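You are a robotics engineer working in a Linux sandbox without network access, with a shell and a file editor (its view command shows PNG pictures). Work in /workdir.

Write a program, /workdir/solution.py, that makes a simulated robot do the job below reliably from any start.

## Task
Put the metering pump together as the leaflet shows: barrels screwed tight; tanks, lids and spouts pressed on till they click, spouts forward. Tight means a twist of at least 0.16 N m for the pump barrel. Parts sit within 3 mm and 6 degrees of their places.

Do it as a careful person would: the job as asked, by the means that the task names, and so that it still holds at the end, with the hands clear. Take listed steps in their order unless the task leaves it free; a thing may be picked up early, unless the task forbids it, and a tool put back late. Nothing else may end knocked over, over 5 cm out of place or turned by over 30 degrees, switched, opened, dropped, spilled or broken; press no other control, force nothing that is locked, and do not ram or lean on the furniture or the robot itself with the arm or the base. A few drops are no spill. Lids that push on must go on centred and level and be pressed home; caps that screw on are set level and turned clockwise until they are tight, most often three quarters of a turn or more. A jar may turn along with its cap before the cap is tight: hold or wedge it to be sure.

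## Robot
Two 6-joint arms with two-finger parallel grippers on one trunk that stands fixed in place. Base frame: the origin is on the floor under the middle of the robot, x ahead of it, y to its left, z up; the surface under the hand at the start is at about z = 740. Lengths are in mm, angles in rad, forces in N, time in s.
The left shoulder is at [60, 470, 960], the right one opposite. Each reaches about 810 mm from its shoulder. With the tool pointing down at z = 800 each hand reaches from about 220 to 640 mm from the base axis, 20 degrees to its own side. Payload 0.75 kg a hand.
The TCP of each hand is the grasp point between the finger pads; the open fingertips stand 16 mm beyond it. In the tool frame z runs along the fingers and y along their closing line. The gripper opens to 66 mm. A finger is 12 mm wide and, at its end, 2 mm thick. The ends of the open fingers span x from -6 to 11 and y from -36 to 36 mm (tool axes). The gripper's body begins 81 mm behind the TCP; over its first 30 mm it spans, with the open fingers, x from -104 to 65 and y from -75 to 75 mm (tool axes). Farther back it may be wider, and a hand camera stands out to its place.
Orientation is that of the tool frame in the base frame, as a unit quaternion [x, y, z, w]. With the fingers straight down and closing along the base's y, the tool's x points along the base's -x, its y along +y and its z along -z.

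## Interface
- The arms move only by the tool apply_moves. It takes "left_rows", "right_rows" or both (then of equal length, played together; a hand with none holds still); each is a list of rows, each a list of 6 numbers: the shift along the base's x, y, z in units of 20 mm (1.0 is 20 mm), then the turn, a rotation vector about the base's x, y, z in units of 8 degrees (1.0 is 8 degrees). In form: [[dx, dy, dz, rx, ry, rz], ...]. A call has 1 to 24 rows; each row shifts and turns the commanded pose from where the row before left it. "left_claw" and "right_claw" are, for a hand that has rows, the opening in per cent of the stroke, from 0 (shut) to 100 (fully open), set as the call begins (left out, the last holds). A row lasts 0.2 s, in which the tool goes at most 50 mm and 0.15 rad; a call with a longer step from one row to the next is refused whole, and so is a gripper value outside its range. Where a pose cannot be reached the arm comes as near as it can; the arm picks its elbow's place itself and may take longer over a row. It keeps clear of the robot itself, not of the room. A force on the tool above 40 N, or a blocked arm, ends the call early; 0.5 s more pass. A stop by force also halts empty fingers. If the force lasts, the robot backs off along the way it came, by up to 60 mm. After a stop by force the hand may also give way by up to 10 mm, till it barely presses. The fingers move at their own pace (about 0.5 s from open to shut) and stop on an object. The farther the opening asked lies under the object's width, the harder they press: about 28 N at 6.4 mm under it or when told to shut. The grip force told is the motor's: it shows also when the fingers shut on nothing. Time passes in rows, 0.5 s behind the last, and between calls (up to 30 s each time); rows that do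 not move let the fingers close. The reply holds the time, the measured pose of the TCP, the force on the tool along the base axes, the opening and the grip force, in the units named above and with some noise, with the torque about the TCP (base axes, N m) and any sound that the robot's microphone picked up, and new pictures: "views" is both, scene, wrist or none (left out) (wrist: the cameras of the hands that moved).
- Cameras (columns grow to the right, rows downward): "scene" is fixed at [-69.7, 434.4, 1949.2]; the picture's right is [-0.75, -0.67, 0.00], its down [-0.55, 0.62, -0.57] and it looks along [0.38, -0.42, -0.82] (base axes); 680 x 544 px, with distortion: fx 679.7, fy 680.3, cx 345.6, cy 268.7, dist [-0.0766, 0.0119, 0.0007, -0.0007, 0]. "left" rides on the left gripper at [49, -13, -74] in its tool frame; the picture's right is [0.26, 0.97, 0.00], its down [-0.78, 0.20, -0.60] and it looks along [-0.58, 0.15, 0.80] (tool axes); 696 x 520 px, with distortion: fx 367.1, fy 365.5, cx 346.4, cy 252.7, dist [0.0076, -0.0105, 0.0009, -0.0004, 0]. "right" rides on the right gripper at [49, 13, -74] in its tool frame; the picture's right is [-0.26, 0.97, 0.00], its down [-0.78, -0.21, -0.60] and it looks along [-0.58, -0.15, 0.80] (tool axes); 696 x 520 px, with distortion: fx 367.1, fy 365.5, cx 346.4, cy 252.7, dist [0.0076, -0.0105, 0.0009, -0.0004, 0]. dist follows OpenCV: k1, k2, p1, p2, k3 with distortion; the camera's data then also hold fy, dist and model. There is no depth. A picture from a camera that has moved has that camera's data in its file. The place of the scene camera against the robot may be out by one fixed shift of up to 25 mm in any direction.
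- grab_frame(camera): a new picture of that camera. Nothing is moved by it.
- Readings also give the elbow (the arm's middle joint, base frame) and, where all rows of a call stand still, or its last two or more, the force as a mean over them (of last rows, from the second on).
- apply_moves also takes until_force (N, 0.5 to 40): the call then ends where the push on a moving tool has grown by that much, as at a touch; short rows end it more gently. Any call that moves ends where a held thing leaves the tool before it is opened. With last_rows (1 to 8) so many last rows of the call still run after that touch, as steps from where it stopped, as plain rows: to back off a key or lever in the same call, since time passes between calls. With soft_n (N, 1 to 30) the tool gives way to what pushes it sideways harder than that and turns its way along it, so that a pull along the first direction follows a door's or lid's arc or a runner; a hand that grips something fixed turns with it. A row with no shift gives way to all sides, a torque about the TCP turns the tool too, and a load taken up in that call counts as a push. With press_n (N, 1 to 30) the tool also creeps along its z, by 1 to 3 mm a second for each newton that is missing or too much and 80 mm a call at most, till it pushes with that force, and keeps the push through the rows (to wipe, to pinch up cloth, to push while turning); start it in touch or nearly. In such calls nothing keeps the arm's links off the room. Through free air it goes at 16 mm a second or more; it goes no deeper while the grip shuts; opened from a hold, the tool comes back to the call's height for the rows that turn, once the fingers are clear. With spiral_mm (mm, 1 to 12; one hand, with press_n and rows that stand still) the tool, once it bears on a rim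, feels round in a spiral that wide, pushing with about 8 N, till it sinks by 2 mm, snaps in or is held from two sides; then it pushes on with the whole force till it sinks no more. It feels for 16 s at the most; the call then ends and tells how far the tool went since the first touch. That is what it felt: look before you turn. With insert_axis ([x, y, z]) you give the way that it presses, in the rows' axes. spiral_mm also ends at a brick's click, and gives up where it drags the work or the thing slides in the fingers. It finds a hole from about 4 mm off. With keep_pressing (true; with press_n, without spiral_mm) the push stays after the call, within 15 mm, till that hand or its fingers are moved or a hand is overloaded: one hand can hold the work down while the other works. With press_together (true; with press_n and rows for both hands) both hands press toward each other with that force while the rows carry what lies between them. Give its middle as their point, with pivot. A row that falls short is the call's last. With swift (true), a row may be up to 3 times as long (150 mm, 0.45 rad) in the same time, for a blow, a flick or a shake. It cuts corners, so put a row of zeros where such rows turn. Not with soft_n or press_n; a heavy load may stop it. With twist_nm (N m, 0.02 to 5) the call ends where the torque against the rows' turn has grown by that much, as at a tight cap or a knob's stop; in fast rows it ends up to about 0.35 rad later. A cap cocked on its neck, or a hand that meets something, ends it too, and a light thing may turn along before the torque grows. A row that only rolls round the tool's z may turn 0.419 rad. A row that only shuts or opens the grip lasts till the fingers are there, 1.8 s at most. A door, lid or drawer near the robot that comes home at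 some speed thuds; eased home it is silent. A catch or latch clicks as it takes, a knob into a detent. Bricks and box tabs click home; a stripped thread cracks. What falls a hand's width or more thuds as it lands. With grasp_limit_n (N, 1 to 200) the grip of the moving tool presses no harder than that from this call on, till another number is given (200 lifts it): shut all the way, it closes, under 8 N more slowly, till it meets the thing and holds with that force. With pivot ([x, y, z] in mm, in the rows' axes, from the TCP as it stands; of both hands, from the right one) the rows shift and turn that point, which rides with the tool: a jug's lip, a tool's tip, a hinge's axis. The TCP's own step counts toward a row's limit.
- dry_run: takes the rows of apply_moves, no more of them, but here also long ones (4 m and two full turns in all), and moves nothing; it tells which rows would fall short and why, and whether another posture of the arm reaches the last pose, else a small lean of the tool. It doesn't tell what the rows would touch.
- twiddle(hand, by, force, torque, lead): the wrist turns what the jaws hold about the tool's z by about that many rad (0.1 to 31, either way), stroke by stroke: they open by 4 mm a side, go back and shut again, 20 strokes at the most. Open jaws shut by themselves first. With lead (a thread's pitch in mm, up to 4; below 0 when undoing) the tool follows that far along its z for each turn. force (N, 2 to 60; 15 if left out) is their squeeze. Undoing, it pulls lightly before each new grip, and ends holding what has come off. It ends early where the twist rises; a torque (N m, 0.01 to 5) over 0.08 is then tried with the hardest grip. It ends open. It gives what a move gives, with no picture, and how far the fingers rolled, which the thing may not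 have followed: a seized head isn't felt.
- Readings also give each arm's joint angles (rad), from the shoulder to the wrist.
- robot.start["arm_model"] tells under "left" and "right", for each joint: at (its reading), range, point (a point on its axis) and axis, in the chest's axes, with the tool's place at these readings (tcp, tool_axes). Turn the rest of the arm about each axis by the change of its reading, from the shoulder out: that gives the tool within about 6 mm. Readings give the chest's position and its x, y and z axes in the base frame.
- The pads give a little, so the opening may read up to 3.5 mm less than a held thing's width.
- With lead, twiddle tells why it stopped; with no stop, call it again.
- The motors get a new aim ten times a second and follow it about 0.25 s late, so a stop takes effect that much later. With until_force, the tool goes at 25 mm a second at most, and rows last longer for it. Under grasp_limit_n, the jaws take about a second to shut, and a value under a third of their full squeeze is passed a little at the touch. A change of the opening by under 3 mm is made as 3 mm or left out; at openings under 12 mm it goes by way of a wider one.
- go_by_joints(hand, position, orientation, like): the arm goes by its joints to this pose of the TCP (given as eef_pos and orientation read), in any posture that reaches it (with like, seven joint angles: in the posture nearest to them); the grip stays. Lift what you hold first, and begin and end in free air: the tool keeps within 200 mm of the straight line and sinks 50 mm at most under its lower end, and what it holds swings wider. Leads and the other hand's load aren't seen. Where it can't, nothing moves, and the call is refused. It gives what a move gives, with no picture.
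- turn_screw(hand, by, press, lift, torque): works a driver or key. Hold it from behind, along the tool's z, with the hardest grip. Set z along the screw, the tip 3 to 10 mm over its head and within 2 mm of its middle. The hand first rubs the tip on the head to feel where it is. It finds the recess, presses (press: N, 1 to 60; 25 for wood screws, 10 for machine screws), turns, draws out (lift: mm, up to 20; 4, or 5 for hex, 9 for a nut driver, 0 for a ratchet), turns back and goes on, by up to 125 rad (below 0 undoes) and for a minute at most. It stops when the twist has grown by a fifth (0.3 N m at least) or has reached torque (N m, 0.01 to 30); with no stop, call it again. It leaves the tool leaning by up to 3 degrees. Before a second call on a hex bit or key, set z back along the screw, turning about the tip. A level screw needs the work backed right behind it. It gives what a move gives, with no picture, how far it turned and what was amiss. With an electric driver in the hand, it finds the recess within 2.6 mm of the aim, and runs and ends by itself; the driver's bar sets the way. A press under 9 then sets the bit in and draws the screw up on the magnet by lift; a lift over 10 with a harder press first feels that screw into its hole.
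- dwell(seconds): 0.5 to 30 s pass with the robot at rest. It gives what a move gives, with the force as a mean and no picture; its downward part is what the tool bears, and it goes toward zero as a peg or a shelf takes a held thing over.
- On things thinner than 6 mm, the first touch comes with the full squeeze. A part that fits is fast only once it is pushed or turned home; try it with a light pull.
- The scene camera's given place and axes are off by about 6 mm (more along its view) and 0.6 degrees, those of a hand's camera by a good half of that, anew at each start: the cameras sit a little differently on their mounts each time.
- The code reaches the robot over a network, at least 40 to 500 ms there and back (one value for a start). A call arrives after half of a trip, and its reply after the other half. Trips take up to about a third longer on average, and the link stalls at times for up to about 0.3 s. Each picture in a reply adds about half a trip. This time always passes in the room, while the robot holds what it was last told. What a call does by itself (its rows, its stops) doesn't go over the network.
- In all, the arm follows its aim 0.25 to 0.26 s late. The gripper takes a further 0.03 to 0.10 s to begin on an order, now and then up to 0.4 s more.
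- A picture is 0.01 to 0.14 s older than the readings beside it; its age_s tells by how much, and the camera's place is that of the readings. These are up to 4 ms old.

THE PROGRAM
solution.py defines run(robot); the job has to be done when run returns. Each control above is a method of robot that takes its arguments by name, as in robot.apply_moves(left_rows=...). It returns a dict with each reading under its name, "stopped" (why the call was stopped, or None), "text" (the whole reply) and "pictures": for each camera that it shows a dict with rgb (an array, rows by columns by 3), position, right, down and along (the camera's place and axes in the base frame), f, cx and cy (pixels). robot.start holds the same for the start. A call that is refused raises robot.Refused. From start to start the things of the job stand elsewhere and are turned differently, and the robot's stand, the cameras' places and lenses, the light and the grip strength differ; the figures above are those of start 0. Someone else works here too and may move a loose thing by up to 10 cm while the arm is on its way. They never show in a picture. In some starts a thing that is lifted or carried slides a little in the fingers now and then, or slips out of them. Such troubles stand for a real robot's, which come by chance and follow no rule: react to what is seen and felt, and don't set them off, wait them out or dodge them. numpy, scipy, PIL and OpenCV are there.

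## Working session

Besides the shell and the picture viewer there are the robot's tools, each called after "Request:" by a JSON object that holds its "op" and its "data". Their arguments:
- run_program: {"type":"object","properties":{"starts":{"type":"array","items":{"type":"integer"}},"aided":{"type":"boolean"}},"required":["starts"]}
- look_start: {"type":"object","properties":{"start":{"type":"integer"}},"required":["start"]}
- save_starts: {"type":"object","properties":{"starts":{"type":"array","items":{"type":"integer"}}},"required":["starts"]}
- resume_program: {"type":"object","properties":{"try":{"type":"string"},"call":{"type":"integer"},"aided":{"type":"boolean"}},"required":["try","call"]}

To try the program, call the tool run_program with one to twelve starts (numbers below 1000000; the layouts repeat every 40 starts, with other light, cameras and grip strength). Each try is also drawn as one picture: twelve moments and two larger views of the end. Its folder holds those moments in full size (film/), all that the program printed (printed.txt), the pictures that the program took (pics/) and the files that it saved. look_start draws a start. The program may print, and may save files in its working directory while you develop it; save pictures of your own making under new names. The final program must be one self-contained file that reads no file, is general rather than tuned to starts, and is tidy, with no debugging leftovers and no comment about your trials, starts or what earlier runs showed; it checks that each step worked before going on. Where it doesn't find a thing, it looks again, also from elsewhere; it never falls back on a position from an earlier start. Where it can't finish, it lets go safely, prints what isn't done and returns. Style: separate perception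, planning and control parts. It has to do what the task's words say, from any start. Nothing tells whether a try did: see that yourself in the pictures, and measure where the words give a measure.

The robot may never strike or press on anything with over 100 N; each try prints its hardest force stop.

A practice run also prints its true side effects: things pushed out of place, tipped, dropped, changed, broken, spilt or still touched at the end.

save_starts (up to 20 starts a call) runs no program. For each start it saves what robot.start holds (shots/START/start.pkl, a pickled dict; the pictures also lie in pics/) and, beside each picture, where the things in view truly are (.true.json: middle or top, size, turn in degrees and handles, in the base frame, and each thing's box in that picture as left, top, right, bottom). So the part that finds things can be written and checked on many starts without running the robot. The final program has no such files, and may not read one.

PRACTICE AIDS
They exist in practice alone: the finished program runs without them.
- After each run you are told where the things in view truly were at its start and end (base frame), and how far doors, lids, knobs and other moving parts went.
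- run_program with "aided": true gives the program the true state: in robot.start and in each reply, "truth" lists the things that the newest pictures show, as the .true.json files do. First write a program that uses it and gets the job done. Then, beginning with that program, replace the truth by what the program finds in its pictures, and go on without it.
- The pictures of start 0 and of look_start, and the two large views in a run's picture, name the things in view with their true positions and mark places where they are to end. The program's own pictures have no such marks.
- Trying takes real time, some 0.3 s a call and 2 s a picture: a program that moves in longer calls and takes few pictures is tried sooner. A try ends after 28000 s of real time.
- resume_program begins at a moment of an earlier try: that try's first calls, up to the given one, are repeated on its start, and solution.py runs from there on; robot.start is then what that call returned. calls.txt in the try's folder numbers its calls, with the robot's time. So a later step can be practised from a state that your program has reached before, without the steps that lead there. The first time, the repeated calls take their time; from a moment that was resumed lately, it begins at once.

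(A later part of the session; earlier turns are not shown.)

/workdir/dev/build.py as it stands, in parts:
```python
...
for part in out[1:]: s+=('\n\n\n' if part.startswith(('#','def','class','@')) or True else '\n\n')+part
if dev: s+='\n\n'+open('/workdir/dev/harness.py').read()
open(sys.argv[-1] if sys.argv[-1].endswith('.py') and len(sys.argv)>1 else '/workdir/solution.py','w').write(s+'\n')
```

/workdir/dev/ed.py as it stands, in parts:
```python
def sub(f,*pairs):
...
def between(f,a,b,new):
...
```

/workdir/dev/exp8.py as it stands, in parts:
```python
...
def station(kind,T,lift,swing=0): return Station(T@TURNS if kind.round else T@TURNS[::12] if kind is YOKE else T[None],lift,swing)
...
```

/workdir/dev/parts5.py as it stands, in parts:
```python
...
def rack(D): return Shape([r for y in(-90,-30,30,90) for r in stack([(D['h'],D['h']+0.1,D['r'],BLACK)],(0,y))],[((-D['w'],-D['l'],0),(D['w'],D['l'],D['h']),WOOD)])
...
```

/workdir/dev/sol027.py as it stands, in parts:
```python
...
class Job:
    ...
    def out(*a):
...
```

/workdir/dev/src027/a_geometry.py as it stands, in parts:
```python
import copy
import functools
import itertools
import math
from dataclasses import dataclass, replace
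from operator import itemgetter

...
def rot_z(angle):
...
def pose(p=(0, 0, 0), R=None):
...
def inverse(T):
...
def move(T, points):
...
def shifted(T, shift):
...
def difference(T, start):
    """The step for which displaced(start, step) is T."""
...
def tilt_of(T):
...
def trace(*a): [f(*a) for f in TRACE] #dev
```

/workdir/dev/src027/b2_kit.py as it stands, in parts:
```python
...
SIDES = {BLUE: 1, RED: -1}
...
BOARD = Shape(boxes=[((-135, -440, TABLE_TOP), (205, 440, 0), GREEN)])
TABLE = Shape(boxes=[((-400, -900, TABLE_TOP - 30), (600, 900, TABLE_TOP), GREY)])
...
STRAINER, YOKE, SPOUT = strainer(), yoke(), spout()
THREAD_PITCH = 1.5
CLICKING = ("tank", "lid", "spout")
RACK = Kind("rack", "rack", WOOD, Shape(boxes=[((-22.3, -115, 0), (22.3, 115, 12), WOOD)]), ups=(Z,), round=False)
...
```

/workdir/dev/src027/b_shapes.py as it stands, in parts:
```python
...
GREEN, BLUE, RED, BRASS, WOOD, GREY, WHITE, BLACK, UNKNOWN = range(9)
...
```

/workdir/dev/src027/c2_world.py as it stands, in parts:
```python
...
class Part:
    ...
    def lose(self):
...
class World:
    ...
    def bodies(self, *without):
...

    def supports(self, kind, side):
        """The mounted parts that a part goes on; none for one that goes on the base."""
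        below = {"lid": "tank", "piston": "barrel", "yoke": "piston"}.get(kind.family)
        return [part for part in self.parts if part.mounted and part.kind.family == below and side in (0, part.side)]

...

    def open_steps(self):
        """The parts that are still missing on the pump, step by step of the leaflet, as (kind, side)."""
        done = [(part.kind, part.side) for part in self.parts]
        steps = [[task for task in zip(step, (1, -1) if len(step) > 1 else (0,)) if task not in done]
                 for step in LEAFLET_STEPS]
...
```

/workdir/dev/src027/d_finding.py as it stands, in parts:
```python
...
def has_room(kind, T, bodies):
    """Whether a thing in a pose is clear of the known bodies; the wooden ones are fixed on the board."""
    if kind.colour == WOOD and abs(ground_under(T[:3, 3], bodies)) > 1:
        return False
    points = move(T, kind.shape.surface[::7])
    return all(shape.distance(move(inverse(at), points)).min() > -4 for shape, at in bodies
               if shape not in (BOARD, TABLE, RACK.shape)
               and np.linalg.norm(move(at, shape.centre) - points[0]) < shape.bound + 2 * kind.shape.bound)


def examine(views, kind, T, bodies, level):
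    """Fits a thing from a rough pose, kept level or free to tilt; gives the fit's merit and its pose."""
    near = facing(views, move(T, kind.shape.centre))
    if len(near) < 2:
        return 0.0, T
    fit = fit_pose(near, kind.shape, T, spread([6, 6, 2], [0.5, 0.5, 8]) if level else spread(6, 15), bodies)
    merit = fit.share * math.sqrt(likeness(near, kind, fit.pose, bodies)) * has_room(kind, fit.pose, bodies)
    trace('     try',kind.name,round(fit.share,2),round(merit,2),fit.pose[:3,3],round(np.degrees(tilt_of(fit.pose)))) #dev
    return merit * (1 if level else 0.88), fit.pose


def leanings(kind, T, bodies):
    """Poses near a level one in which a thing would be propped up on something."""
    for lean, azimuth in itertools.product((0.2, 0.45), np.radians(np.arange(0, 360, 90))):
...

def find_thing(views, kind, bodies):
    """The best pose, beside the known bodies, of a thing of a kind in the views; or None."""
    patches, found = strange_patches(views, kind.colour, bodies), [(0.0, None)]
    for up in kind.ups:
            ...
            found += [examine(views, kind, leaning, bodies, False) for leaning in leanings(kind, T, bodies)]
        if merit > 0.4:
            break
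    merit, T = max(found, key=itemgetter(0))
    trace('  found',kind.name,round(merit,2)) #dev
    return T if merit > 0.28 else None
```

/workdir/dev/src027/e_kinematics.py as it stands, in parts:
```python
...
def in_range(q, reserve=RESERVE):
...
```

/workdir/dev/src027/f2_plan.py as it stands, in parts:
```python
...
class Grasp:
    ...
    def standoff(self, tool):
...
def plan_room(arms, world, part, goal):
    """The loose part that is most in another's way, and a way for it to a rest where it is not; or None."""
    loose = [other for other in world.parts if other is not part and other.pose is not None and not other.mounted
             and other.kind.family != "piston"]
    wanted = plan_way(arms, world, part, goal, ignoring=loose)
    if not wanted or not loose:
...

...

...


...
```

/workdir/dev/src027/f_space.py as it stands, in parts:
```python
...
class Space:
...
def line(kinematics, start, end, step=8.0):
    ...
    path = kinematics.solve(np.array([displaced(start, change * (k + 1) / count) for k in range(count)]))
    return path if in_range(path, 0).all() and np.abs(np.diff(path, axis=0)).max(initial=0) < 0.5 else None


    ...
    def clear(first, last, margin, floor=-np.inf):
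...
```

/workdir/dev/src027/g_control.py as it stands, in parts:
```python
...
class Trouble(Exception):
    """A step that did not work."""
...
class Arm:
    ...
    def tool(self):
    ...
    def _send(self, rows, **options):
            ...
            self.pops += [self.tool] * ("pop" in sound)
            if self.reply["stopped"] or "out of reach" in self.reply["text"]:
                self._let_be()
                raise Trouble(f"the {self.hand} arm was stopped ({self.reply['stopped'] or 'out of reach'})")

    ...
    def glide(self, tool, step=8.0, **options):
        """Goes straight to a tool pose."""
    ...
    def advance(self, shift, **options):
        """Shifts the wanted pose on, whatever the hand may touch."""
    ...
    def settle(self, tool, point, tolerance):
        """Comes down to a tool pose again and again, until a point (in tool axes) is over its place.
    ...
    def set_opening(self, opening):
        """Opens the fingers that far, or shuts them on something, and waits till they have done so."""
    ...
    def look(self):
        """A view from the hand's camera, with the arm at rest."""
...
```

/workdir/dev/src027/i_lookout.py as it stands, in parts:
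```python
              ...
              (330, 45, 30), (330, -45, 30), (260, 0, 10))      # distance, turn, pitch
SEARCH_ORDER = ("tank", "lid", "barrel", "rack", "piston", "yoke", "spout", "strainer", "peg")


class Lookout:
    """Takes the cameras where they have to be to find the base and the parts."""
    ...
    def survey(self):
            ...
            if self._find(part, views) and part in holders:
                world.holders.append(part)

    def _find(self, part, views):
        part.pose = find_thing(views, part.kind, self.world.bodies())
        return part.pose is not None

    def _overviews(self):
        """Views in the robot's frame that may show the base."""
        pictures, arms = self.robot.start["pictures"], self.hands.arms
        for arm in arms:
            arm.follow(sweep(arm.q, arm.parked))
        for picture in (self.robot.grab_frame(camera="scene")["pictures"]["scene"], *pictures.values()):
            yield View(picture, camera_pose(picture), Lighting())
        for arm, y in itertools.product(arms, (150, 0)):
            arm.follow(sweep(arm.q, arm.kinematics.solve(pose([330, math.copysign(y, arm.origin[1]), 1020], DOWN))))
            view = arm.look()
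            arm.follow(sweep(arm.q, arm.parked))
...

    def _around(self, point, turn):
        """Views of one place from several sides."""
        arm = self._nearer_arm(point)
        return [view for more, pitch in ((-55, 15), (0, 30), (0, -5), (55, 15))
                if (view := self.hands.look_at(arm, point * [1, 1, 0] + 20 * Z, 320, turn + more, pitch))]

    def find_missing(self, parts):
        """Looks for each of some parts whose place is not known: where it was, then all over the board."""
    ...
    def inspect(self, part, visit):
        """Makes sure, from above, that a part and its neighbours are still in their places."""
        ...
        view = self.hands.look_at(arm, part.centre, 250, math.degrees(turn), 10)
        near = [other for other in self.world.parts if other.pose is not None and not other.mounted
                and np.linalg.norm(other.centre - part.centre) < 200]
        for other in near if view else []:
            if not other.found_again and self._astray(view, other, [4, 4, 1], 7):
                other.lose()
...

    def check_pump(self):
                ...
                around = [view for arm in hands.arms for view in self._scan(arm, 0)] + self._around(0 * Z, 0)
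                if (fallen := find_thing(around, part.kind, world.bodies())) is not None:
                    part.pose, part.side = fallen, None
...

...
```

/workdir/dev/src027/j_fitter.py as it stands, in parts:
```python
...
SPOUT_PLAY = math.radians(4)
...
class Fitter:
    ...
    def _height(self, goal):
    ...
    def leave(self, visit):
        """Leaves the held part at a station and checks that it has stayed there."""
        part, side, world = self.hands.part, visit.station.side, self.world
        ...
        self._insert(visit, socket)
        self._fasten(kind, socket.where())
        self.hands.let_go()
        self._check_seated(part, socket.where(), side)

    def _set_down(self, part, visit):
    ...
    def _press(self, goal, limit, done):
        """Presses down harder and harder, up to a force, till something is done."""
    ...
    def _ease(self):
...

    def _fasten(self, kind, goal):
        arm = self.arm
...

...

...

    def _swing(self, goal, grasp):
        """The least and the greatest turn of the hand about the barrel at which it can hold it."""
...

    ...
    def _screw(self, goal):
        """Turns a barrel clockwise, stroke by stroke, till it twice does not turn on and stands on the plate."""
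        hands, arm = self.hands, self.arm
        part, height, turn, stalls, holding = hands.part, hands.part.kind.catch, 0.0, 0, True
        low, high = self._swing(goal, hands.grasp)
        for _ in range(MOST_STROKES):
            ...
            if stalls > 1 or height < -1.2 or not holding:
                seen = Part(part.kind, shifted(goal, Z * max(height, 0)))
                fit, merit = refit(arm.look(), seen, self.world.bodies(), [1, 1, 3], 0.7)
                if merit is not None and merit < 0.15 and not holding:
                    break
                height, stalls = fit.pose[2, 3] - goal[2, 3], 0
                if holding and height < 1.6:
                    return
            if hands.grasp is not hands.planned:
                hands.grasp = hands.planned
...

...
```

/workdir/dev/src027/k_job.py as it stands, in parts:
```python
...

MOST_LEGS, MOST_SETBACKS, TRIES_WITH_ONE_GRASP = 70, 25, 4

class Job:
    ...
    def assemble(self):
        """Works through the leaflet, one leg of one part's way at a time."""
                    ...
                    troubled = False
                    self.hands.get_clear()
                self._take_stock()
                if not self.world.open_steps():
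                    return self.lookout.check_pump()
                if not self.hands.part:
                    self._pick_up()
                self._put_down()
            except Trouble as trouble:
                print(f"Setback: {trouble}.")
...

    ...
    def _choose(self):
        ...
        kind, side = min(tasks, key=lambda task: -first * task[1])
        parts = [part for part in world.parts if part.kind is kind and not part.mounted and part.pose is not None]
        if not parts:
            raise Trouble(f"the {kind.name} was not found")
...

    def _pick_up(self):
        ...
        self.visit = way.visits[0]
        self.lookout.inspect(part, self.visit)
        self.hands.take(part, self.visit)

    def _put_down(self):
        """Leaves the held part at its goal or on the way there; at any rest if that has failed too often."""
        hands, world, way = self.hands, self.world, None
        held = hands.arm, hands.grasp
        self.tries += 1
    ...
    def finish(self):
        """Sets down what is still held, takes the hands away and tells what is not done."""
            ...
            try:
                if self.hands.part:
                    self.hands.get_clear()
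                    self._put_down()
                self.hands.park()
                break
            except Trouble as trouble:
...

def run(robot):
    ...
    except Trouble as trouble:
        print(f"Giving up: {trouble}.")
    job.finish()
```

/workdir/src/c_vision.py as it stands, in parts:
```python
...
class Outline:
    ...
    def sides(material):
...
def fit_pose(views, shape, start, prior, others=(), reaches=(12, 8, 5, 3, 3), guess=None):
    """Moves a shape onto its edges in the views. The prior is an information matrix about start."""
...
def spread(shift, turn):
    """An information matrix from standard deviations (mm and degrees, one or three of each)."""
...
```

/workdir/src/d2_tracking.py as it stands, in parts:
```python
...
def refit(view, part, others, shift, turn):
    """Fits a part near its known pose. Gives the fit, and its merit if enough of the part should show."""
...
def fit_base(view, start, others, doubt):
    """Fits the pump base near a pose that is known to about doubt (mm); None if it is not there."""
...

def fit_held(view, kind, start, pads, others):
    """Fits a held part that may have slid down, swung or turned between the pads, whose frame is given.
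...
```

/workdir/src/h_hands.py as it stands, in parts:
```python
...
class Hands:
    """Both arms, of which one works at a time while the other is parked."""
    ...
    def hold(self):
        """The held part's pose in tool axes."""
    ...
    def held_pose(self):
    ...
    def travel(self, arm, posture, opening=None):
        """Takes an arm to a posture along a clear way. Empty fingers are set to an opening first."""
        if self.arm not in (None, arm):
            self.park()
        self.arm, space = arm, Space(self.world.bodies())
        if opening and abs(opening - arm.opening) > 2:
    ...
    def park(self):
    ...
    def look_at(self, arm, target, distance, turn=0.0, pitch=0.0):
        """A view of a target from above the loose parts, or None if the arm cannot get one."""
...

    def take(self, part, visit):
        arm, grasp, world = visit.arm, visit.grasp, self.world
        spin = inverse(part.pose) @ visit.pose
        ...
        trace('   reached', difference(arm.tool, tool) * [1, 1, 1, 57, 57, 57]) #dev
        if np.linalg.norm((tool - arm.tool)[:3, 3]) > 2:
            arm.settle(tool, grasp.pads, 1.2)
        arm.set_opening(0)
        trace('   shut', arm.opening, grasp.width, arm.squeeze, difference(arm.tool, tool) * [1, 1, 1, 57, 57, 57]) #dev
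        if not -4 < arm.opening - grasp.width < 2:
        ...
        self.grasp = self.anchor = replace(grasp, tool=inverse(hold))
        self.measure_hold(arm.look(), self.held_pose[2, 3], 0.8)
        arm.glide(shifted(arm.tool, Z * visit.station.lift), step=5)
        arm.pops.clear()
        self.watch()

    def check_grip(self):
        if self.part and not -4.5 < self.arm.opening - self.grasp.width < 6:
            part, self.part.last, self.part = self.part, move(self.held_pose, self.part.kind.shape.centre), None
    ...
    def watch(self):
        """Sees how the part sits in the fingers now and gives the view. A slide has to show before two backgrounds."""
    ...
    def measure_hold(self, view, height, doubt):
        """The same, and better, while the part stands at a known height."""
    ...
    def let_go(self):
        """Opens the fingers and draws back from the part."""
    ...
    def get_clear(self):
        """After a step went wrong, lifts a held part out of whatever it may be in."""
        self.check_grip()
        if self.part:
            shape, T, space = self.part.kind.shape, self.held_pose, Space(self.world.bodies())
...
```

View /tmp/m.png

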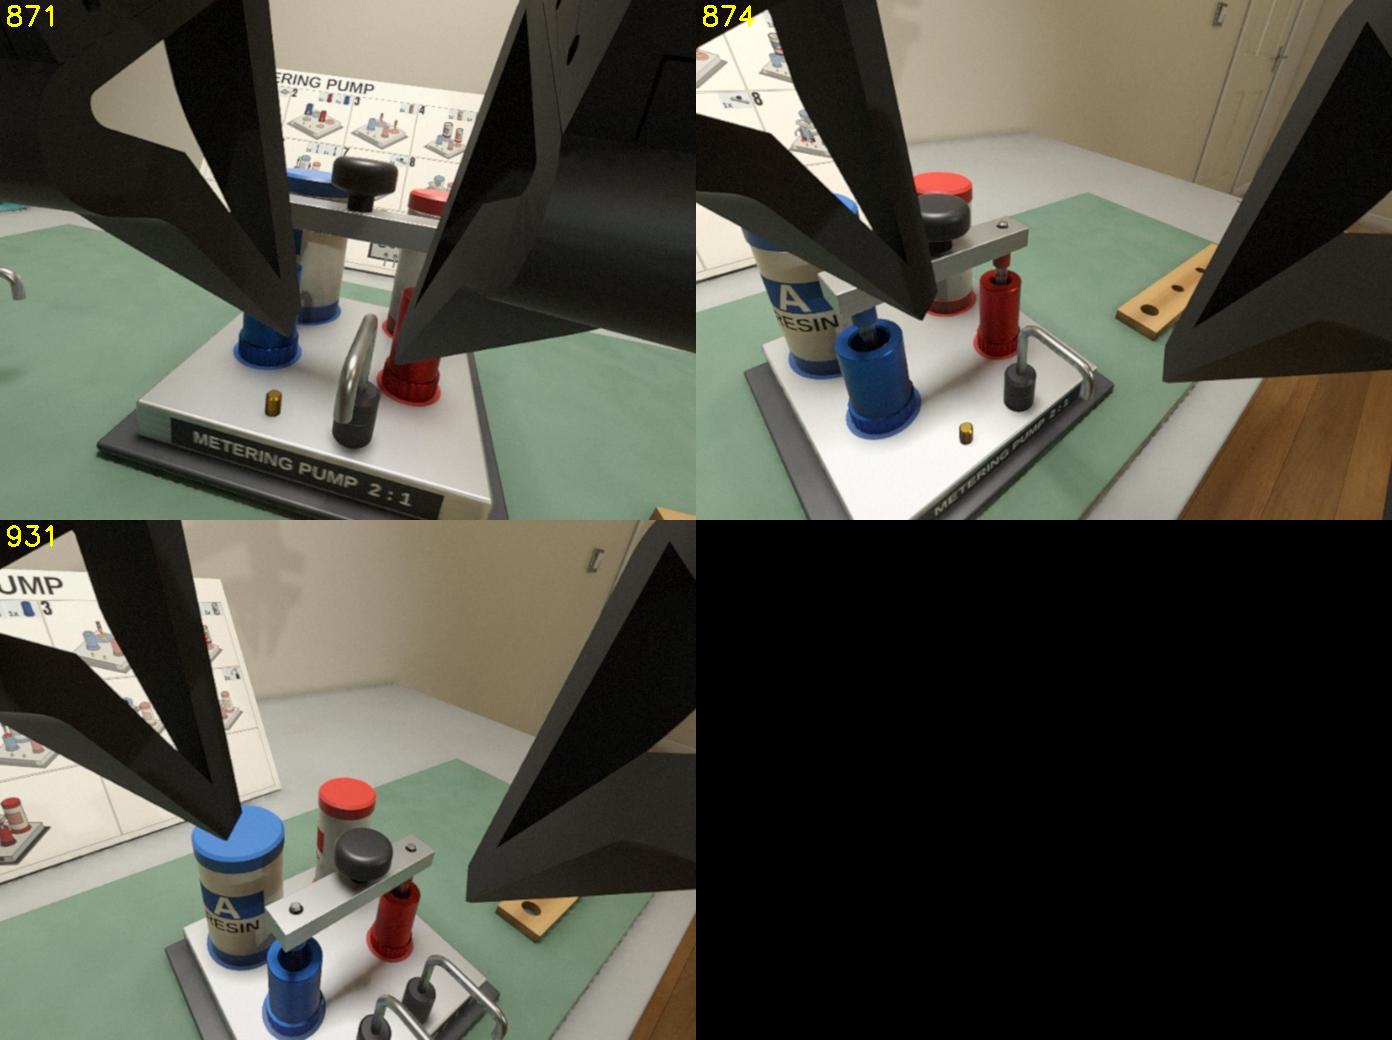

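```bash
cd /workdir; cat dev/ed.py; cat > /tmp/e1.py <<'E'
import sys; sys.path.insert(0,'/workdir/dev')
from ed import *
sub('a_geometry.py',("import copy\n","import contextlib\nimport copy\n"),("import math\n","import math\nimport re\n"))
sub('g_control.py',('''            if self.reply["stopped"] or "out of reach" in self.reply["text"]:
''','''            shortfalls = re.findall(r"short by ([\\d.]+) mm and ([\\d.]+) rad", self.reply["text"])
            if self.reply["stopped"] or any(float(mm) > 8 or float(rad) > 0.1 for mm, rad in shortfalls):
'''))
sub('f_space.py',("return path if in_range(path, 0).all() and","return path if in_range(path, -0.04).all() and"))
sub('d_finding.py',('''    """Whether a thing in a pose is clear of the known bodies; the wooden ones are fixed on the board."""
''','''    """Whether a thing in a pose is clear of the known bodies. Wooden things stand on the board, pistons in the rack."""
'''),('''    points = move(T, kind.shape.surface[::7])
''','''    points, open_to_it = move(T, kind.shape.surface[::7]), (BOARD, TABLE, kind.family == "piston" and RACK.shape)
'''),("if shape not in (BOARD, TABLE, RACK.shape)\n               and np","if shape not in open_to_it\n               and np"),
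('''def find_thing(views, kind, bodies):
    """The best pose, beside the known bodies, of a thing of a kind in the views; or None."""
''','''def find_thing(views, kind, bodies, fallen=False):
    """The best pose, beside the known bodies, of a thing of a kind in the views (or None), and its merit.

    Unless it may have fallen, one that seems to stand upright is not tried on its other sides.
    """
'''),('''        if merit > 0.4:
            break
''','''        if up is Z and merit > 0.4 and not fallen:
            break
'''),("    return T if merit > 0.28 else None\n","    return T if merit > 0.28 else None, merit\n"),
("    return merit * (1 if level else 0.88), fit.pose","    return merit * (1 if level else 0.88) * (0.95 if T[2, 2] < 0.5 else 1), fit.pose"))
sub('d2_tracking.py',('''def fit_held(''','''def fit_turn(views, part, others):
    """Fits a mounted part that may point anywhere. Each view is first set right by the base, the first of the others."""
    base = others[0][1]
    for view in views:
        if (seen := fit_base(view, base, others[1:] + [part.body], 1.0)) is not None:
            view.camera = base @ inverse(seen) @ view.camera
    return max((fit_pose(views, part.kind.shape, part.pose @ pose(R=rot_z(turn)), spread(0.5, [0.4, 0.4, 3]), others, (6, 3, 3))
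                for turn in np.radians([*range(-20, 21, 4), *range(28, 336, 8)])), key=worth)


def fit_held('''))
sub('c2_world.py',('''    def open_steps(self):''','''    def in_thread(self, kind, T):
        """Whether a part in a pose is a barrel that its thread may hold."""
        if kind.family != "barrel":
            return False
        away = (T - self.seat(kind, SIDES[kind.colour]))[:3, 3]
        return math.hypot(*away[:2]) < 3 and away[2] < kind.catch + 1.5 and tilt_of(T) < 0.15

    def open_steps(self):'''))
sub('h_hands.py',('''        if self.arm not in (None, arm):
            self.park()
''','''        if not in_range(posture, -0.04):
            raise Trouble(f"a place is out of the {arm.hand} arm's reach")
        if self.arm not in (None, arm):
            self.park()
'''),('''    def take(self, part, visit):
        arm, grasp, world''','''    def grip(self, part, visit):
        """Shuts the fingers on a part where it is now seen to be."""
        arm, grasp, world'''),
('''        if np.linalg.norm((tool - arm.tool)[:3, 3]) > 2:
            arm.settle(tool, grasp.pads, 1.2)
        arm.set_opening(0)
''','''        miss = np.linalg.norm((tool - arm.tool)[:3, 3])
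        if miss > 8:
            arm.glide(grasp.standoff(tool))
            self.world.doubt_around(part.centre)
            raise Trouble(f"something is in the way to the {part.kind.name}")
        if miss > 2:
            arm.settle(tool, grasp.pads, 1.2)
        arm.set_opening(0)
'''),('''        self.measure_hold(arm.look(), self.held_pose[2, 3], 0.8)
        arm.glide(shifted(arm.tool, Z * visit.station.lift), step=5)
        arm.pops.clear()
''','''        self.measure_hold(arm.look(), self.held_pose[2, 3], 0.8)

    def take(self, part, visit):
        self.grip(part, visit)
        self.arm.glide(shifted(self.arm.tool, Z * visit.station.lift), step=5)
        self.arm.pops.clear()
'''),('''        """After a step went wrong, lifts a held part out of whatever it may be in."""
        self.check_grip()
''','''        """After a step went wrong, lets go of a held part that is fast, or lifts it out of whatever it may be in."""
        if self.part and (self.part.mounted or self.world.in_thread(self.part.kind, self.held_pose)):
            self.let_go()
        self.check_grip()
'''))
sub('c2_world.py',('''    def supports(self, kind, side):''','''    def loose_parts(self, near=0 * Z, within=np.inf):
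        return [part for part in self.parts if part.pose is not None and not part.mounted
                and np.linalg.norm(part.centre - near) < within]

    def supports(self, kind, side):'''))
sub('h_hands.py',("            self.world.doubt_around(part.centre)\n","""            for other in world.loose_parts(part.centre, 130):
                other.lose()
"""))
sub('f2_plan.py',('''    loose = [other for other in world.parts if other is not part and other.pose is not None and not other.mounted
             and other.kind.family != "piston"]
''','''    loose = [other for other in world.loose_parts() if other is not part and other.kind.family != "piston"]
'''))
sub('i_lookout.py',('''        near = [other for other in self.world.parts if other.pose is not None and not other.mounted
                and np.linalg.norm(other.centre - part.centre) < 200]
        for other in near if view else []:
''','''        for other in self.world.loose_parts(part.centre, 200) if view else []:
'''),('''                world.holders.append(part)

    def _find(self, part, views):
        part.pose = find_thing(views, part.kind, self.world.bodies())
        return part.pose is not None
''','''                world.holders.append(part)
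        self.find_missing(world.parts)

    def _find(self, part, views):
        """Looks for a part in some views. Where it is not made out well, nearer views are added to them."""
        places = []
        while True:
            part.pose, merit = find_thing(views, part.kind, self.world.bodies(part), part.last is not None)
            if part.pose is None:
                return False
            if merit > CLEARLY or part.kind.colour == WOOD or len(places) > 2 \\
                    or any(np.linalg.norm(part.centre - place) < 25 for place in places):
                return True
            places.append(part.centre)
            views += self._around(part.centre, 0, 240)
'''),('''    def _around(self, point, turn):
''','''    def _around(self, point, turn, distance=320):
'''),("point * [1, 1, 0] + 20 * Z, 320, turn + more, pitch","point * [1, 1, 0] + 20 * Z, distance, turn + more, pitch"),
('''"spout", "strainer", "peg")
''','''"spout", "strainer", "peg")
CLEARLY = 0.55      # merit of a find that needs no nearer look
'''),("(fallen := find_thing(around, part.kind, world.bodies())) is not None","(fallen := find_thing(around, part.kind, world.bodies(), True)[0]) is not None"))
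sub('j_fitter.py',('''        self._fasten(kind, socket.where())
        self.hands.let_go()
        self._check_seated(part, socket.where(), side)
''','''        self.fasten(socket.where(), side)

    def fasten(self, goal, side):
        """Screws or presses home the held part, which stands in its socket, and checks that it has stayed there."""
        part = self.hands.part
        if not (self._screw(goal) if part.kind.family == "barrel" else self._push_home(goal)):
            raise Trouble(f"the {part.kind.name} did not go home")
        part.side = side
        if part.kind.family != "barrel":
            self._ease()
        self.hands.let_go()
        part.pose = goal
        if part.kind is SPOUT:
            self._check_spout(part)
        elif part.kind.family in RESTING:
            self._check_seated(part)
'''),('"""Leaves the held part at a station and checks that it has stayed there."""','"""Leaves the held part at a station."""'))
between('j_fitter.py','    def _fasten(self, kind, goal):','    def _swing(','''    def _push_home(self, goal):
        """Gives whether the held part has clicked or, if it has no catch, has sunk to its place."""
        rests = self.hands.part.kind.family in RESTING

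        def home():
            return self._height(goal) < 2 if rests else "snap" in self.arm.heard

        with contextlib.suppress(Trouble):
            self._press(goal, 18 if rests else 29, home)
        return home()

''')
sub('j_fitter.py',('''        """Turns a barrel clockwise, stroke by stroke, till it twice does not turn on and stands on the plate."""
        hands, arm = self.hands, self.arm
        part, height, turn, stalls, holding = hands.part, hands.part.kind.catch, 0.0, 0, True
''','''        """Turns a barrel clockwise, stroke by stroke; gives whether it twice did not turn on and stands on the plate."""
        hands, arm, kind = self.hands, self.arm, self.hands.part.kind
        height, turn, stalls, holding = min(self._height(goal) + 1.5, kind.catch), 0.0, 0, True
'''),("Part(part.kind, shifted(goal","Part(kind, shifted(goal"),('''                if merit is not None and merit < 0.15 and not holding:
                    break
''','''                if merit is not None and merit < 0.15 and not holding:
                    return False
'''),('''                if holding and height < 1.6:
                    return
''','''                if holding and height < 1.6:
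                    return True
'''))
s=open('/workdir/src/j_fitter.py').read()
s=s[:s.index('        hands.let_go()\n        part.lose()\n        raise Trouble(f"the {part.kind.name} did not get tight")')]+'''        return False

    def _check_seated(self, part):
        fit, merit = refit(self.arm.look(), part, self.world.bodies(part), 2, 2)
        if (merit is None or merit < 0.25) and (view := self.hands.look_at(self.arm, part.centre, 220, 0, 25)):
            fit, merit = refit(view, part, self.world.bodies(part), 2, 2)
        if merit is not None and (merit < 0.12 or merit > 0.3 and np.linalg.norm((fit.pose - part.pose)[:3, 3]) > 3.5):
            part.lose()
            raise Trouble(f"the {part.kind.name} did not stay in its place")

    def _check_spout(self, part):
        views = [self.arm.look()] + [view for turn, pitch in ((0, -25), (-40, 0), (40, 0))
                                     if (view := self.hands.look_at(self.arm, part.centre, 230, turn, pitch))]
        fit = fit_turn(views, part, self.world.bodies(part))
        turn = difference(fit.pose, part.pose)[5]
        trace('   spout turn', round(math.degrees(turn), 1), round(fit.share, 2), round(fit.found), len(views)) #dev
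        if fit.share > 0.35 and abs(turn) > SPOUT_PLAY:
            part.pose, part.side = part.pose @ pose(R=rot_z(turn)), None
            raise Trouble("the spout does not point forward")
'''
open('/workdir/src/j_fitter.py','w').write(s)
sub('b2_kit.py',('CLICKING = ("tank", "lid", "spout")','RESTING = ("strainer", "piston", "yoke")       # these have neither a thread nor a catch'))
sub('k_job.py',('''                if not self.hands.part:
                    self._pick_up()
                self._put_down()
''','''                if self.hands.part:
                    self._put_down()
                else:
                    self._pick_up()
'''),("MOST_LEGS, MOST_SETBACKS, TRIES_WITH_ONE_GRASP = 70,","MOST_LEGS, MOST_SETBACKS, TRIES_WITH_ONE_GRASP = 120,"),
('''        parts = [part for part in world.parts if part.kind is kind and not part.mounted and part.pose is not None]
''','''        parts = [part for part in world.loose_parts() if part.kind is kind]
'''),
('''        self.lookout.inspect(part, self.visit)
        self.hands.take(part, self.visit)
''','''        self.lookout.inspect(part, self.visit)
        if not self.world.in_thread(part.kind, part.pose):
            return self.hands.take(part, self.visit)
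        seat = way.visits[-1]
        self.hands.grip(part, replace(seat, pose=pose(part.pose[:3, 3], seat.pose[:3, :3])))
        self.fitter.fasten(seat.pose, seat.station.side)
'''),('''                if self.hands.part:
                    self.hands.get_clear()
                    self._put_down()
''','''                self.hands.get_clear()
                if self.hands.part:
                    self._put_down()
'''),('''        print(f"Giving up: {trouble}.")
    job.finish()''','''        print(f"Giving up: {trouble}.")
    finally:
        job.finish()'''))
E
python /tmp/e1.py; grep -n CLICKING src/*.py; python dev/build.py dev; cat dev/build.py; ls dev/exp.py; grep -n "=====" runs/027_start2/log.txt | tail -4 | cut -c1-150; ls runs/027_start2 | grep state | tr '\n' ' '
```

```text
def sub(f,*pairs):
    f='/workdir/src/'+f.removesuffix('.py')+'.py'; s=open(f).read()
    for a,b in pairs:
        assert s.count(a)==1,(f,a,s.count(a))
        s=s.replace(a,b)
    open(f,'w').write(s)
def between(f,a,b,new):
    f='/workdir/src/'+f.removesuffix('.py')+'.py'; s=open(f).read(); assert s.count(a)==1,(a,s.count(a))
    i=s.index(a); j=s.index(b,i+1) if b else len(s); open(f,'w').write(s[:i]+new+s[j:])
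"build.py [dev] -> /workdir/solution.py"
import sys,re,glob
order='a_geometry b_shapes b2_kit c_vision c2_world d_finding d2_tracking e_kinematics f_space f2_plan g_control h_hands i_lookout j_fitter k_job'.split()
dev='dev' in sys.argv; out=[]
for n in order:
    L=open(f'/workdir/src/{n}.py').read().split('\n')
    L=[l for l in L if not re.match(r'from \w+ import \*',l) and (dev or not l.rstrip().endswith('#dev'))]
    out.append('\n'.join(L).strip('\n'))
s=out[0]
for part in out[1:]: s+=('\n\n\n' if part.startswith(('#','def','class','@')) or True else '\n\n')+part
if dev: s+='\n\n'+open('/workdir/dev/harness.py').read()
open(sys.argv[-1] if sys.argv[-1].endswith('.py') and len(sys.argv)>1 else '/workdir/solution.py','w').write(s+'\n')
539:[659] ===== yoke 0 0.3 [('left', 15, 34, [34, 329, 0]), ('left', 15, 34, [-17, 0, 114])]
578:[699] ===== spout -1 2.5 [('left', 35, 20, [-62, 316, 0]), ('left', 35, 20, [-67, -19, 29])]
611:[739] ===== spout 1 5.5 [('left', -15, 20, [-49, 370, 0]), ('left', -15, 20, [123, 240, 0]), ('left', 35, 20, [123, 240, 0]), ('left', 35, 20, [-6
628:[764] ===== spout 1 3.0 [('left', 35, 20, [79, 237, 0]), ('left', 35, 20, [-67, 20, 29])]
state_184.pkl state_296.pkl state_334.pkl state_358.pkl state_403.pkl state_448.pkl state_495.pkl state_536.pkl state_54.pkl state_569.pkl state_618.pkl state_659.pkl state_699.pkl state_739.pkl state_764.pkl state_823.pkl ls: cannot access 'dev/exp.py': No such file or directory
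```

```bash
cd /workdir; cat > dev/exp.py <<'E'
part=[p for p in job.world.parts if p.kind is SPOUT and p.mounted][0]
def take(self,part,visit):
    self.grip(part,visit); arm=self.arm; z=arm.tool[2,3]
    arm.heard=''
    if abs(self.held_pose[2,3]-30)<4:
        for k in range(12):
            arm.advance(Z*2); out('pull',k,round(arm.tool[2,3]-z,1),arm.force,arm.heard,arm.opening)
    else: arm.glide(shifted(arm.tool,Z*visit.station.lift),step=5)
    arm.pops.clear(); self.watch()
Hands.take=take
try: job.fitter._check_spout(part)
except Trouble as t: out('TROUBLE',t)
Lookout.survey=lambda s:None
job.assemble(); job.finish()
E
echo /workdir/runs/027_start2/state_739.pkl > dev/resume.txt; grep -n "^739\b\|^ *739" runs/027_start2/calls.txt | cut -c1-200
```

```text
739:739 1551.2 s apply_moves
```

Request:
{"op": "resume_program", "data": {"try": "027_start2", "call": 739, "aided": true}}

```text
start 2: the program ran to its end; ended at 2411 s after 278 calls; force stops 0; side effects: pump spout0 is still touched; picture: runs/028_start2/film.png
truly, at the start (base frame, mm): strainer middle [409.0, -164.0, 767.0], turned -113.0 degrees; piston middle [370.0, -150.0, 795.0], turned 90.0 degrees; strainer middle [614.0, -289.0, 767.0], turned 89.0 degrees; piston middle [370.0, -210.0, 795.0], turned 90.0 degrees; yoke middle [470.0, 380.0, 770.0], turned -90.0 degrees; resin tank middle [623.0, 222.0, 797.0], turned -147.0 degrees; tank lid middle [541.0, 389.0, 759.0], turned -13.0 degrees; pump barrel middle [398.0, 249.0, 779.0], turned 36.0 degrees; spout middle [364.0, 420.0, 785.0], turned -90.0 degrees; hardener tank middle [535.0, -118.0, 797.0], turned -46.0 degrees; tank lid middle [458.0, -339.0, 759.0], turned -51.0 degrees; pump barrel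 middle [509.0, -203.0, 779.0], turned -23.0 degrees; spout middle [385.0, 349.0, 785.0], turned 37.0 degrees; pump base middle [435.0, 50.0, 770.0], turned -90.0 degrees; green carrying board middle [470.0, 50.0, 751.0], turned -90.0 degrees
truly, at the end (base frame, mm): piston middle [417.0, 95.0, 836.0], turned 1.0 degrees; piston middle [417.0, 5.0, 836.0], turned 90.0 degrees; yoke middle [417.0, 50.0, 885.0], turned -90.0 degrees; resin tank middle [487.0, 95.0, 828.0], turned -163.0 degrees; tank lid middle [487.0, 95.0, 878.0], turned -20.0 degrees; pump barrel middle [417.0, 95.0, 809.0], turned 36.0 degrees; spout middle [346.0, -67.0, 820.0], turned 17.0 degrees; hardener tank middle [487.0, 5.0, 828.0], turned -61.0 degrees; tank lid middle [487.0, 5.0, 878.0], turned -112.0 degrees; pump barrel middle [417.0, 5.0, 809.0], turned 30.0 degrees; spout middle [346.0, 29.0, 815.0], turned -88.0 degrees; pump base middle [435.0, 50.0, 770.0], turned -90.0 degrees; green carrying board middle [470.0, 50.0, 751.0], turned -90.0 degrees
Setback: the left arm was stopped (stopped in row 7 (left hand): the held thing left the tool; the commanded pose is now the measured one).
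Setback: the spout slipped out of the fingers.
Setback: the left arm was stopped (stopped in row 7 (left hand): the held thing left the tool; the commanded pose is now the measured one).
Setback: the spout slipped out of the fingers.
Setback: the spout is no longer where it was.
Setback: the right arm was stopped (out of reach).
Setback: the right arm was stopped (out of reach).
Setback: there is no place within reach for the spout.
Setback: there is no place within reach for the spout.
Setback: there is no place within reach for the spout.
Setback: there is no place within reach for the spout.
Setback: there is no place within reach for the spout.
Setback: there is no place within reach for the spout.
Setback: there is no place within reach for the spout.
Setback: there is no place within reach for the spout.
Setback: there is no place within reach for the spout.
Setback: there is no place within reach for the spout.
Setback: there is no place within reach for the spout.
Setback: there is no place within reach for the spout.
Setback: there is no place within reach for the spout.
Setback: there is no place within reach for the spout.
Setback: there is no place within reach for the spout.
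Setback: there is no place within reach for the spout.
Setback: there is no place within reach for the spout.
Setback: there is no place within reach for the spout.
Setback: there is no place within reach for the spout.
EXCEPTION
```

```bash
cd /workdir; grep -v "settle\|lower\|   base" runs/028_start2/log.txt | cut -c1-200 | grep -v "no place within" | head -120; tail -15 runs/028_start2/log.txt | cut -c1-200
```

```text
[746]    spout turn -7.8 0.68 171 4
[746] TROUBLE the spout does not point forward
      t=1571 real=16 cpu=4
[746] ===== spout -1 1.9 [('right', 35, 20, [-67, -20, 29]), ('right', 35, 20, [-67, -20, 29])]
      t=1571 real=17 cpu=5
[752]    refit spout 0.71 0.83 51 True [ 0.67 -0.33 -0.02 -0.13 -0.07  0.54]
[755]    refit spout 0.86 0.88 79 True [ 0.24 -0.03  0.64  0.44  0.56 -0.07]
[758]    reached [-1.22  0.65  0.54  0.19  0.16  0.05]
[760]    shut 19.1 20 26.9 [-0.9   0.59  0.61 -0.01  0.22 -0.11]
[761]       TRUTH pump leaflet [363, 17, 123] foot -10.0 tilt 0 yaw -96
[761]    standing 0.65 78 [-0.41 -0.1   0.22 -0.34 -0.46 -0.9 ]
[762] pull 0 0.0 [-0.9 -3.2 -9.8]  19.1
[763] pull 1 -0.1 [ -0.9  -0.2 -10.8]  19.1
[764] pull 2 0.0 [ -0.8   0.4 -10.7]  19.1
[765] pull 3 0.0 [  0.2   0.8 -12.2]  19.1
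[766] pull 4 0.0 [  4.3  13.7 -14.2]  19.1
[767] pull 5 5.9 [-0.8  1.8 -6. ] pop 19.1
[768] pull 6 8.0 [ 0.4  3.5 -6.1] pop 19.1
[769] pull 7 9.2 [ 2.1  1.4 -5.8] pop 19.1
[770] pull 8 13.7 [ 0.   0.8 -5.8] pop 19.1
[771] pull 9 16.0 [ 0.7 -0.2 -5.5] pop 19.1
[772] pull 10 17.5 [-0.5 -0.9 -6.2] pop 19.1
[773] pull 11 21.4 [ 1.8  6.2 -6.1] pop 19.1
[774]       TRUTH spout [-85, -17, 87] foot 52.0 tilt 1 yaw -98
[774]    held 0.51 62 [-0.04  0.12  0.02  0.4  -0.44 -0.16] | moved 0.52 66 [-0.52  0.23  0.44  0.12 -0.76  2.75]
[774]   -->  -1 [-67.91 -20.24  29.61] 1.0
[774]    aside [ 0.  0. 35.]
[776]       TRUTH spout [-87, -22, 97] foot 61.0 tilt 1 yaw -89
[776]    held 0.48 60 [ 0.16  0.09 -0.2   0.38 -0.29 -0.18] | moved 0.51 65 [-0.    0.13 -0.49  0.76  2.39  0.83]
[779]       TRUTH spout [-90, -21, 85] foot 50.0 tilt 0 yaw -89
[779]    held 0.56 71 [ 0.06  0.12 -0.05  0.41 -0.38 -0.27] | moved 0.56 71 [ 0.06  0.12 -0.05  0.41 -0.39 -0.29]
[796]     press 4 [0.1  0.26 1.72] [-1.77 -3.18  8.51] 
[797]     press 8 [0.14 0.43 1.63] [ 0.86  2.41 11.96] 
[798]     press 12 [0.16 0.64 1.33] [ -3.73 -10.49  15.13] 
[799]     press 16 [0.29 0.28 0.23] [-1.42 -3.7  17.57] snap
[803]       TRUTH spout [-89, -21, 65] foot 30.0 tilt 0 yaw -88
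[810]    spout turn 1.8 0.72 200 4
[810] ===== spout 1 5.5 [('left', -15, 20, [-49, 370, 0]), ('left', -15, 20, [123, 240, 0]), ('left', 35, 20, [123, 240, 0]), ('left', 35, 20, [-67, 20, 30])]
      t=1701 real=151 cpu=22
[814]    refit spout 0.63 0.74 70 True [-0.18  0.24  0.08 -0.19  0.21  0.25]
[817]    refit spout 0.7 0.79 86 True [-0.28  0.4   0.17 -0.15 -0.08  0.22]
[819]    reached [-0.37 -0.19 -0.49 -0.05  0.33 -0.09]
[821]    shut 19.1 20 27.1 [-0.57 -0.08 -0.89 -0.13  0.28 -0.04]
[822]    standing 0.38 30 [ 0.32 -0.15  0.02 -0.1  -0.41  2.12]
[824]       TRUTH spout [-69, 368, 62] foot 27.0 tilt 1 yaw -88
[824]    held 0.42 33 [ 0.05 -0.04  0.14 -0.01 -0.36  0.  ] | moved 0.44 36 [ 0.55 -0.11 -1.6  -0.28 -0.04 -0.6 ]
[824]   -->  None [ 75. 240.   0.] 5.6
[827]       TRUTH spout [64, 258, 66] foot 30.0 tilt 1 yaw -150
[827]    held 0.47 37 [ 0.04 -0.02 -0.19  0.08  0.03  0.01] | moved 0.46 37 [ 0.05 -0.04 -0.23  0.09  0.04  0.02]
[838] ===== spout 1 3.0 [('left', 35, 20, [78, 238, 0]), ('left', 35, 20, [-67, 20, 30])]
      t=1774 real=220 cpu=32
[841]       TRUTH spout [68, 256, 35] foot 0.0 tilt 0 yaw -150
[841]    refit spout 0.5 0.63 74 True [ 0.1  -0.1   0.17 -0.03  0.24 -0.38]
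[844]    refit spout 0.62 0.75 103 True [ 0.64 -0.44  0.56  0.14  0.53 -0.27]
[847]    reached [-0.02 -0.91  0.38 -0.   -0.01  0.16]
[849]    shut 18.6 20 26.9 [ 1.71 -1.49  0.78  0.   -0.27 -0.08]
[850]       TRUTH spout [70, 256, 35] foot 1.0 tilt 0 yaw -149
[850]    standing 0.42 51 [ 0.04  0.01  0.81 -0.11  0.05  0.29]
[852]       TRUTH spout [68, 255, 60] foot 25.0 tilt 0 yaw -150
[852]    held 0.56 61 [ 0.03 -0.21 -0.21  0.08  0.04 -1.79] | moved 0.54 59 [-0.08  0.07 -0.24  1.9   0.87 -1.41]
[852]   -->  1 [-67.83  20.74  30.18] 2.0
[852]    aside [ 0.  0. 35.]
[853] TROUBLE the left arm was stopped (stopped in row 7 (left hand): the held thing left the tool; the commanded pose is now the measured one)
      t=1809 real=258 cpu=35
[853] TROUBLE the spout slipped out of the fingers
      t=1809 real=258 cpu=35
[856]       TRUTH spout [50, 304, 7] foot -7.0 tilt 90 yaw -165; spout [-89, -21, 65] foot 30.0 tilt 0 yaw -88
[863]   found spout 0.37
[871]   found spout 0.35
[871] ===== spout 1 15.3 [('left', 50, 20, [78, 276, 9]), ('left', 50, 20, [171, 288, 0]), ('left', 35, 20, [171, 288, 0]), ('left', 35, 20, [-67, 20, 30])]
      t=1860 real=313 cpu=48
[873]    refit spout 0.45 0.5 111 True [ 0.58 -0.46 -0.07  0.36 -2.47  0.43]
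[876]    refit spout 0.49 0.62 121 True [ 0.88 -0.27 -0.3  -0.04 -0.28  0.63]
[878]    reached [ 0.14 -0.14 -0.87 -0.04  0.02 -0.27]
[880]    shut 19.1 20 27.0 [ 1.01 -0.38 -0.93 -0.03  0.21  0.16]
[881]    standing 0.61 60 [ 0.19 -0.09 -0.17  0.23 -0.79  1.29]
[883]       TRUTH spout [51, 302, 31] foot 17.0 tilt 90 yaw -165
[883]    held 0.65 63 [ 0.06  0.1   0.1   0.1  -0.1   0.1 ] | moved 0.7 69 [-0.04 -0.08 -1.3   5.56 -8.32 -0.36]
[883]   -->  None [171. 288.   0.] 13.1
[886]       TRUTH spout [153, 300, 69] foot 33.0 tilt 0 yaw -126
[886]    held 0.49 48 [ 0.05  0.02  0.05  0.09 -0.12 -0.24] | moved 0.54 54 [  0.22   0.33   0.23   2.15  -0.79 -13.06]
[897] ===== spout 1 5.9 [('left', 35, 20, [173, 287, 0]), ('left', 35, 20, [-67, 20, 30])]
      t=1927 real=381 cpu=57
[900]       TRUTH spout [156, 300, 35] foot 0.0 tilt 0 yaw -127
[900]    refit spout 0.55 0.65 71 True [ 0.49 -0.35  0.14  0.1   0.36 -6.73]
[903]    refit spout 0.79 0.94 60 True [ 1.35 -0.81  0.37 -0.02  0.34 -6.6 ]
[906]    reached [ 1.6  -0.15  1.08 -0.22 -0.31 -0.17]
[908]    shut 18.6 20 26.5 [ 1.93 -0.59  1.05 -0.23 -0.34 -0.2 ]
[909]       TRUTH spout [158, 300, 35] foot 0.0 tilt 0 yaw -127
[909]    standing 0.58 68 [-0.72  0.86  0.85 -0.23  0.35  0.25]
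[911]       TRUTH spout [156, 300, 61] foot 26.0 tilt 0 yaw -127
[911]    held 0.67 83 [-0.08  0.    0.07 -0.07 -0.04 -0.06] | moved 0.68 84 [-0.09  0.01  0.07 -0.06 -0.04 -0.06]
[911]   -->  1 [-67.83  20.74  30.18] 4.8
[911]    aside [ 0.  0. 35.]
[912] TROUBLE the left arm was stopped (stopped in row 7 (left hand): the held thing left the tool; the commanded pose is now the measured one)
      t=1967 real=412 cpu=63
[912] TROUBLE the spout slipped out of the fingers
      t=1967 real=412 cpu=63
[915]       TRUTH spout [227, 322, 1] foot -12.0 tilt 86 yaw 180; spout [-89, -21, 65] foot 30.0 tilt 0 yaw -88
[921]   found spout 0.72
[921] ===== spout 1 25.4 [('left', 110, 20, [227, 298, 0]), ('left', 110, 20, [-89, -140, 9]), ('right', 50, 20, [-89, -140, 9]), ('right', 50, 20, [171, -192, 0]), ('right', 35, 20, [171, -192, 0]), 
      t=1991 real=439 cpu=76
[923]    refit spout 0.79 0.85 40 True [ 0.27 -0.15 -0.24  0.02  0.1   0.99]
[926]    refit spout 0.67 0.81 58 False [-0.13  0.29 -0.51  0.05  0.37  1.33]
[929]    reached [-0.42  0.1  -0.9   0.05 -0.19 -0.04]
[931]    shut 19.1 20 27.0 [ 0.18 -0.28 -0.57  0.14 -0.24 -0.15]
[932]    standing 0.7 27 [ 0.99 -0.45 -0.17  0.19  0.36  0.23]
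[934]       TRUTH spout [229, 320, 28] foot 15.0 tilt 86 yaw -179
[934]    held 0.91 37 [-0.02  0.03  0.26  0.36  0.69  0.09] | moved 0.92 38 [-0.67  0.16  1.66  9.43 -0.61 -0.06]
[934]   -->  None [ -89.38 -140.16    9.6 ] 24.6
[937]       TRUTH spout [-88, -117, 44] foot 31.0 tilt 88 yaw -174
[937]    held 0.53 36 [-0.02  0.01  0.21  0.35  0.6   0.13] | moved 0.56 38 [-0.59  0.19  1.29  1.57  2.44  0.27]
[948] ===== spout 1 21.7 [('right', 60, 20, [-88, -143, 9]), ('right', 60, 20, [0, -284, 9]), ('right', 50, 20, [0, -284, 9]), ('right', 50, 20, [171, -240, 0]), ('right', 35, 20, [171, -240, 0]), ('r
      t=2066 real=524 cpu=97
[953]       TRUTH spout [-90, -120, 11] foot -10.0 tilt 101 yaw 9
[953]    refit spout 0.28 0.39 90 True [-3.17 -0.66 -0.02 -0.53  0.15 -0.82]
[956]    refit spout 0.18 0.28 104 True [-2.86 -1.1   0.18 -0.1  -0.05 -2.  ]
[956] TROUBLE the spout is no longer where it was
      t=2101 real=549 cpu=98
[965]   found spout 0.39
[1017] TROUBLE there is no place within reach for the spout
      t=2411 real=1045 cpu=287
[1017] Traceback (most recent call last):
  File "solution.py", line 2456, in run
    if os.path.exists('/workdir/dev/exp.py'): exec(open('/workdir/dev/exp.py').read(),{**globals(),'job':job,'robot':robot,'out':out}); return
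                                              ~~~~^^^^^^^^^^^^^^^^^^^^^^^^^^^^^^^^^^^^^^^^^^^^^^^^^^^^^^^^^^^^^^^^^^^^^^^^^^^^^^^^^^^^
  File "<string>", line 14, in <module>
  File "solution.py", line 2330, in assemble
    self._put_down()
    ~~~~~~~~~~~~~~^^
  File "solution.py", line 2394, in _put_down
    raise Trouble(f"there is no place within reach for the {hands.part.kind.name}")
<run_path>.Trouble: there is no place within reach for the spout

[1017] END t=2411 real=1045 cpu=287 rss=184
```

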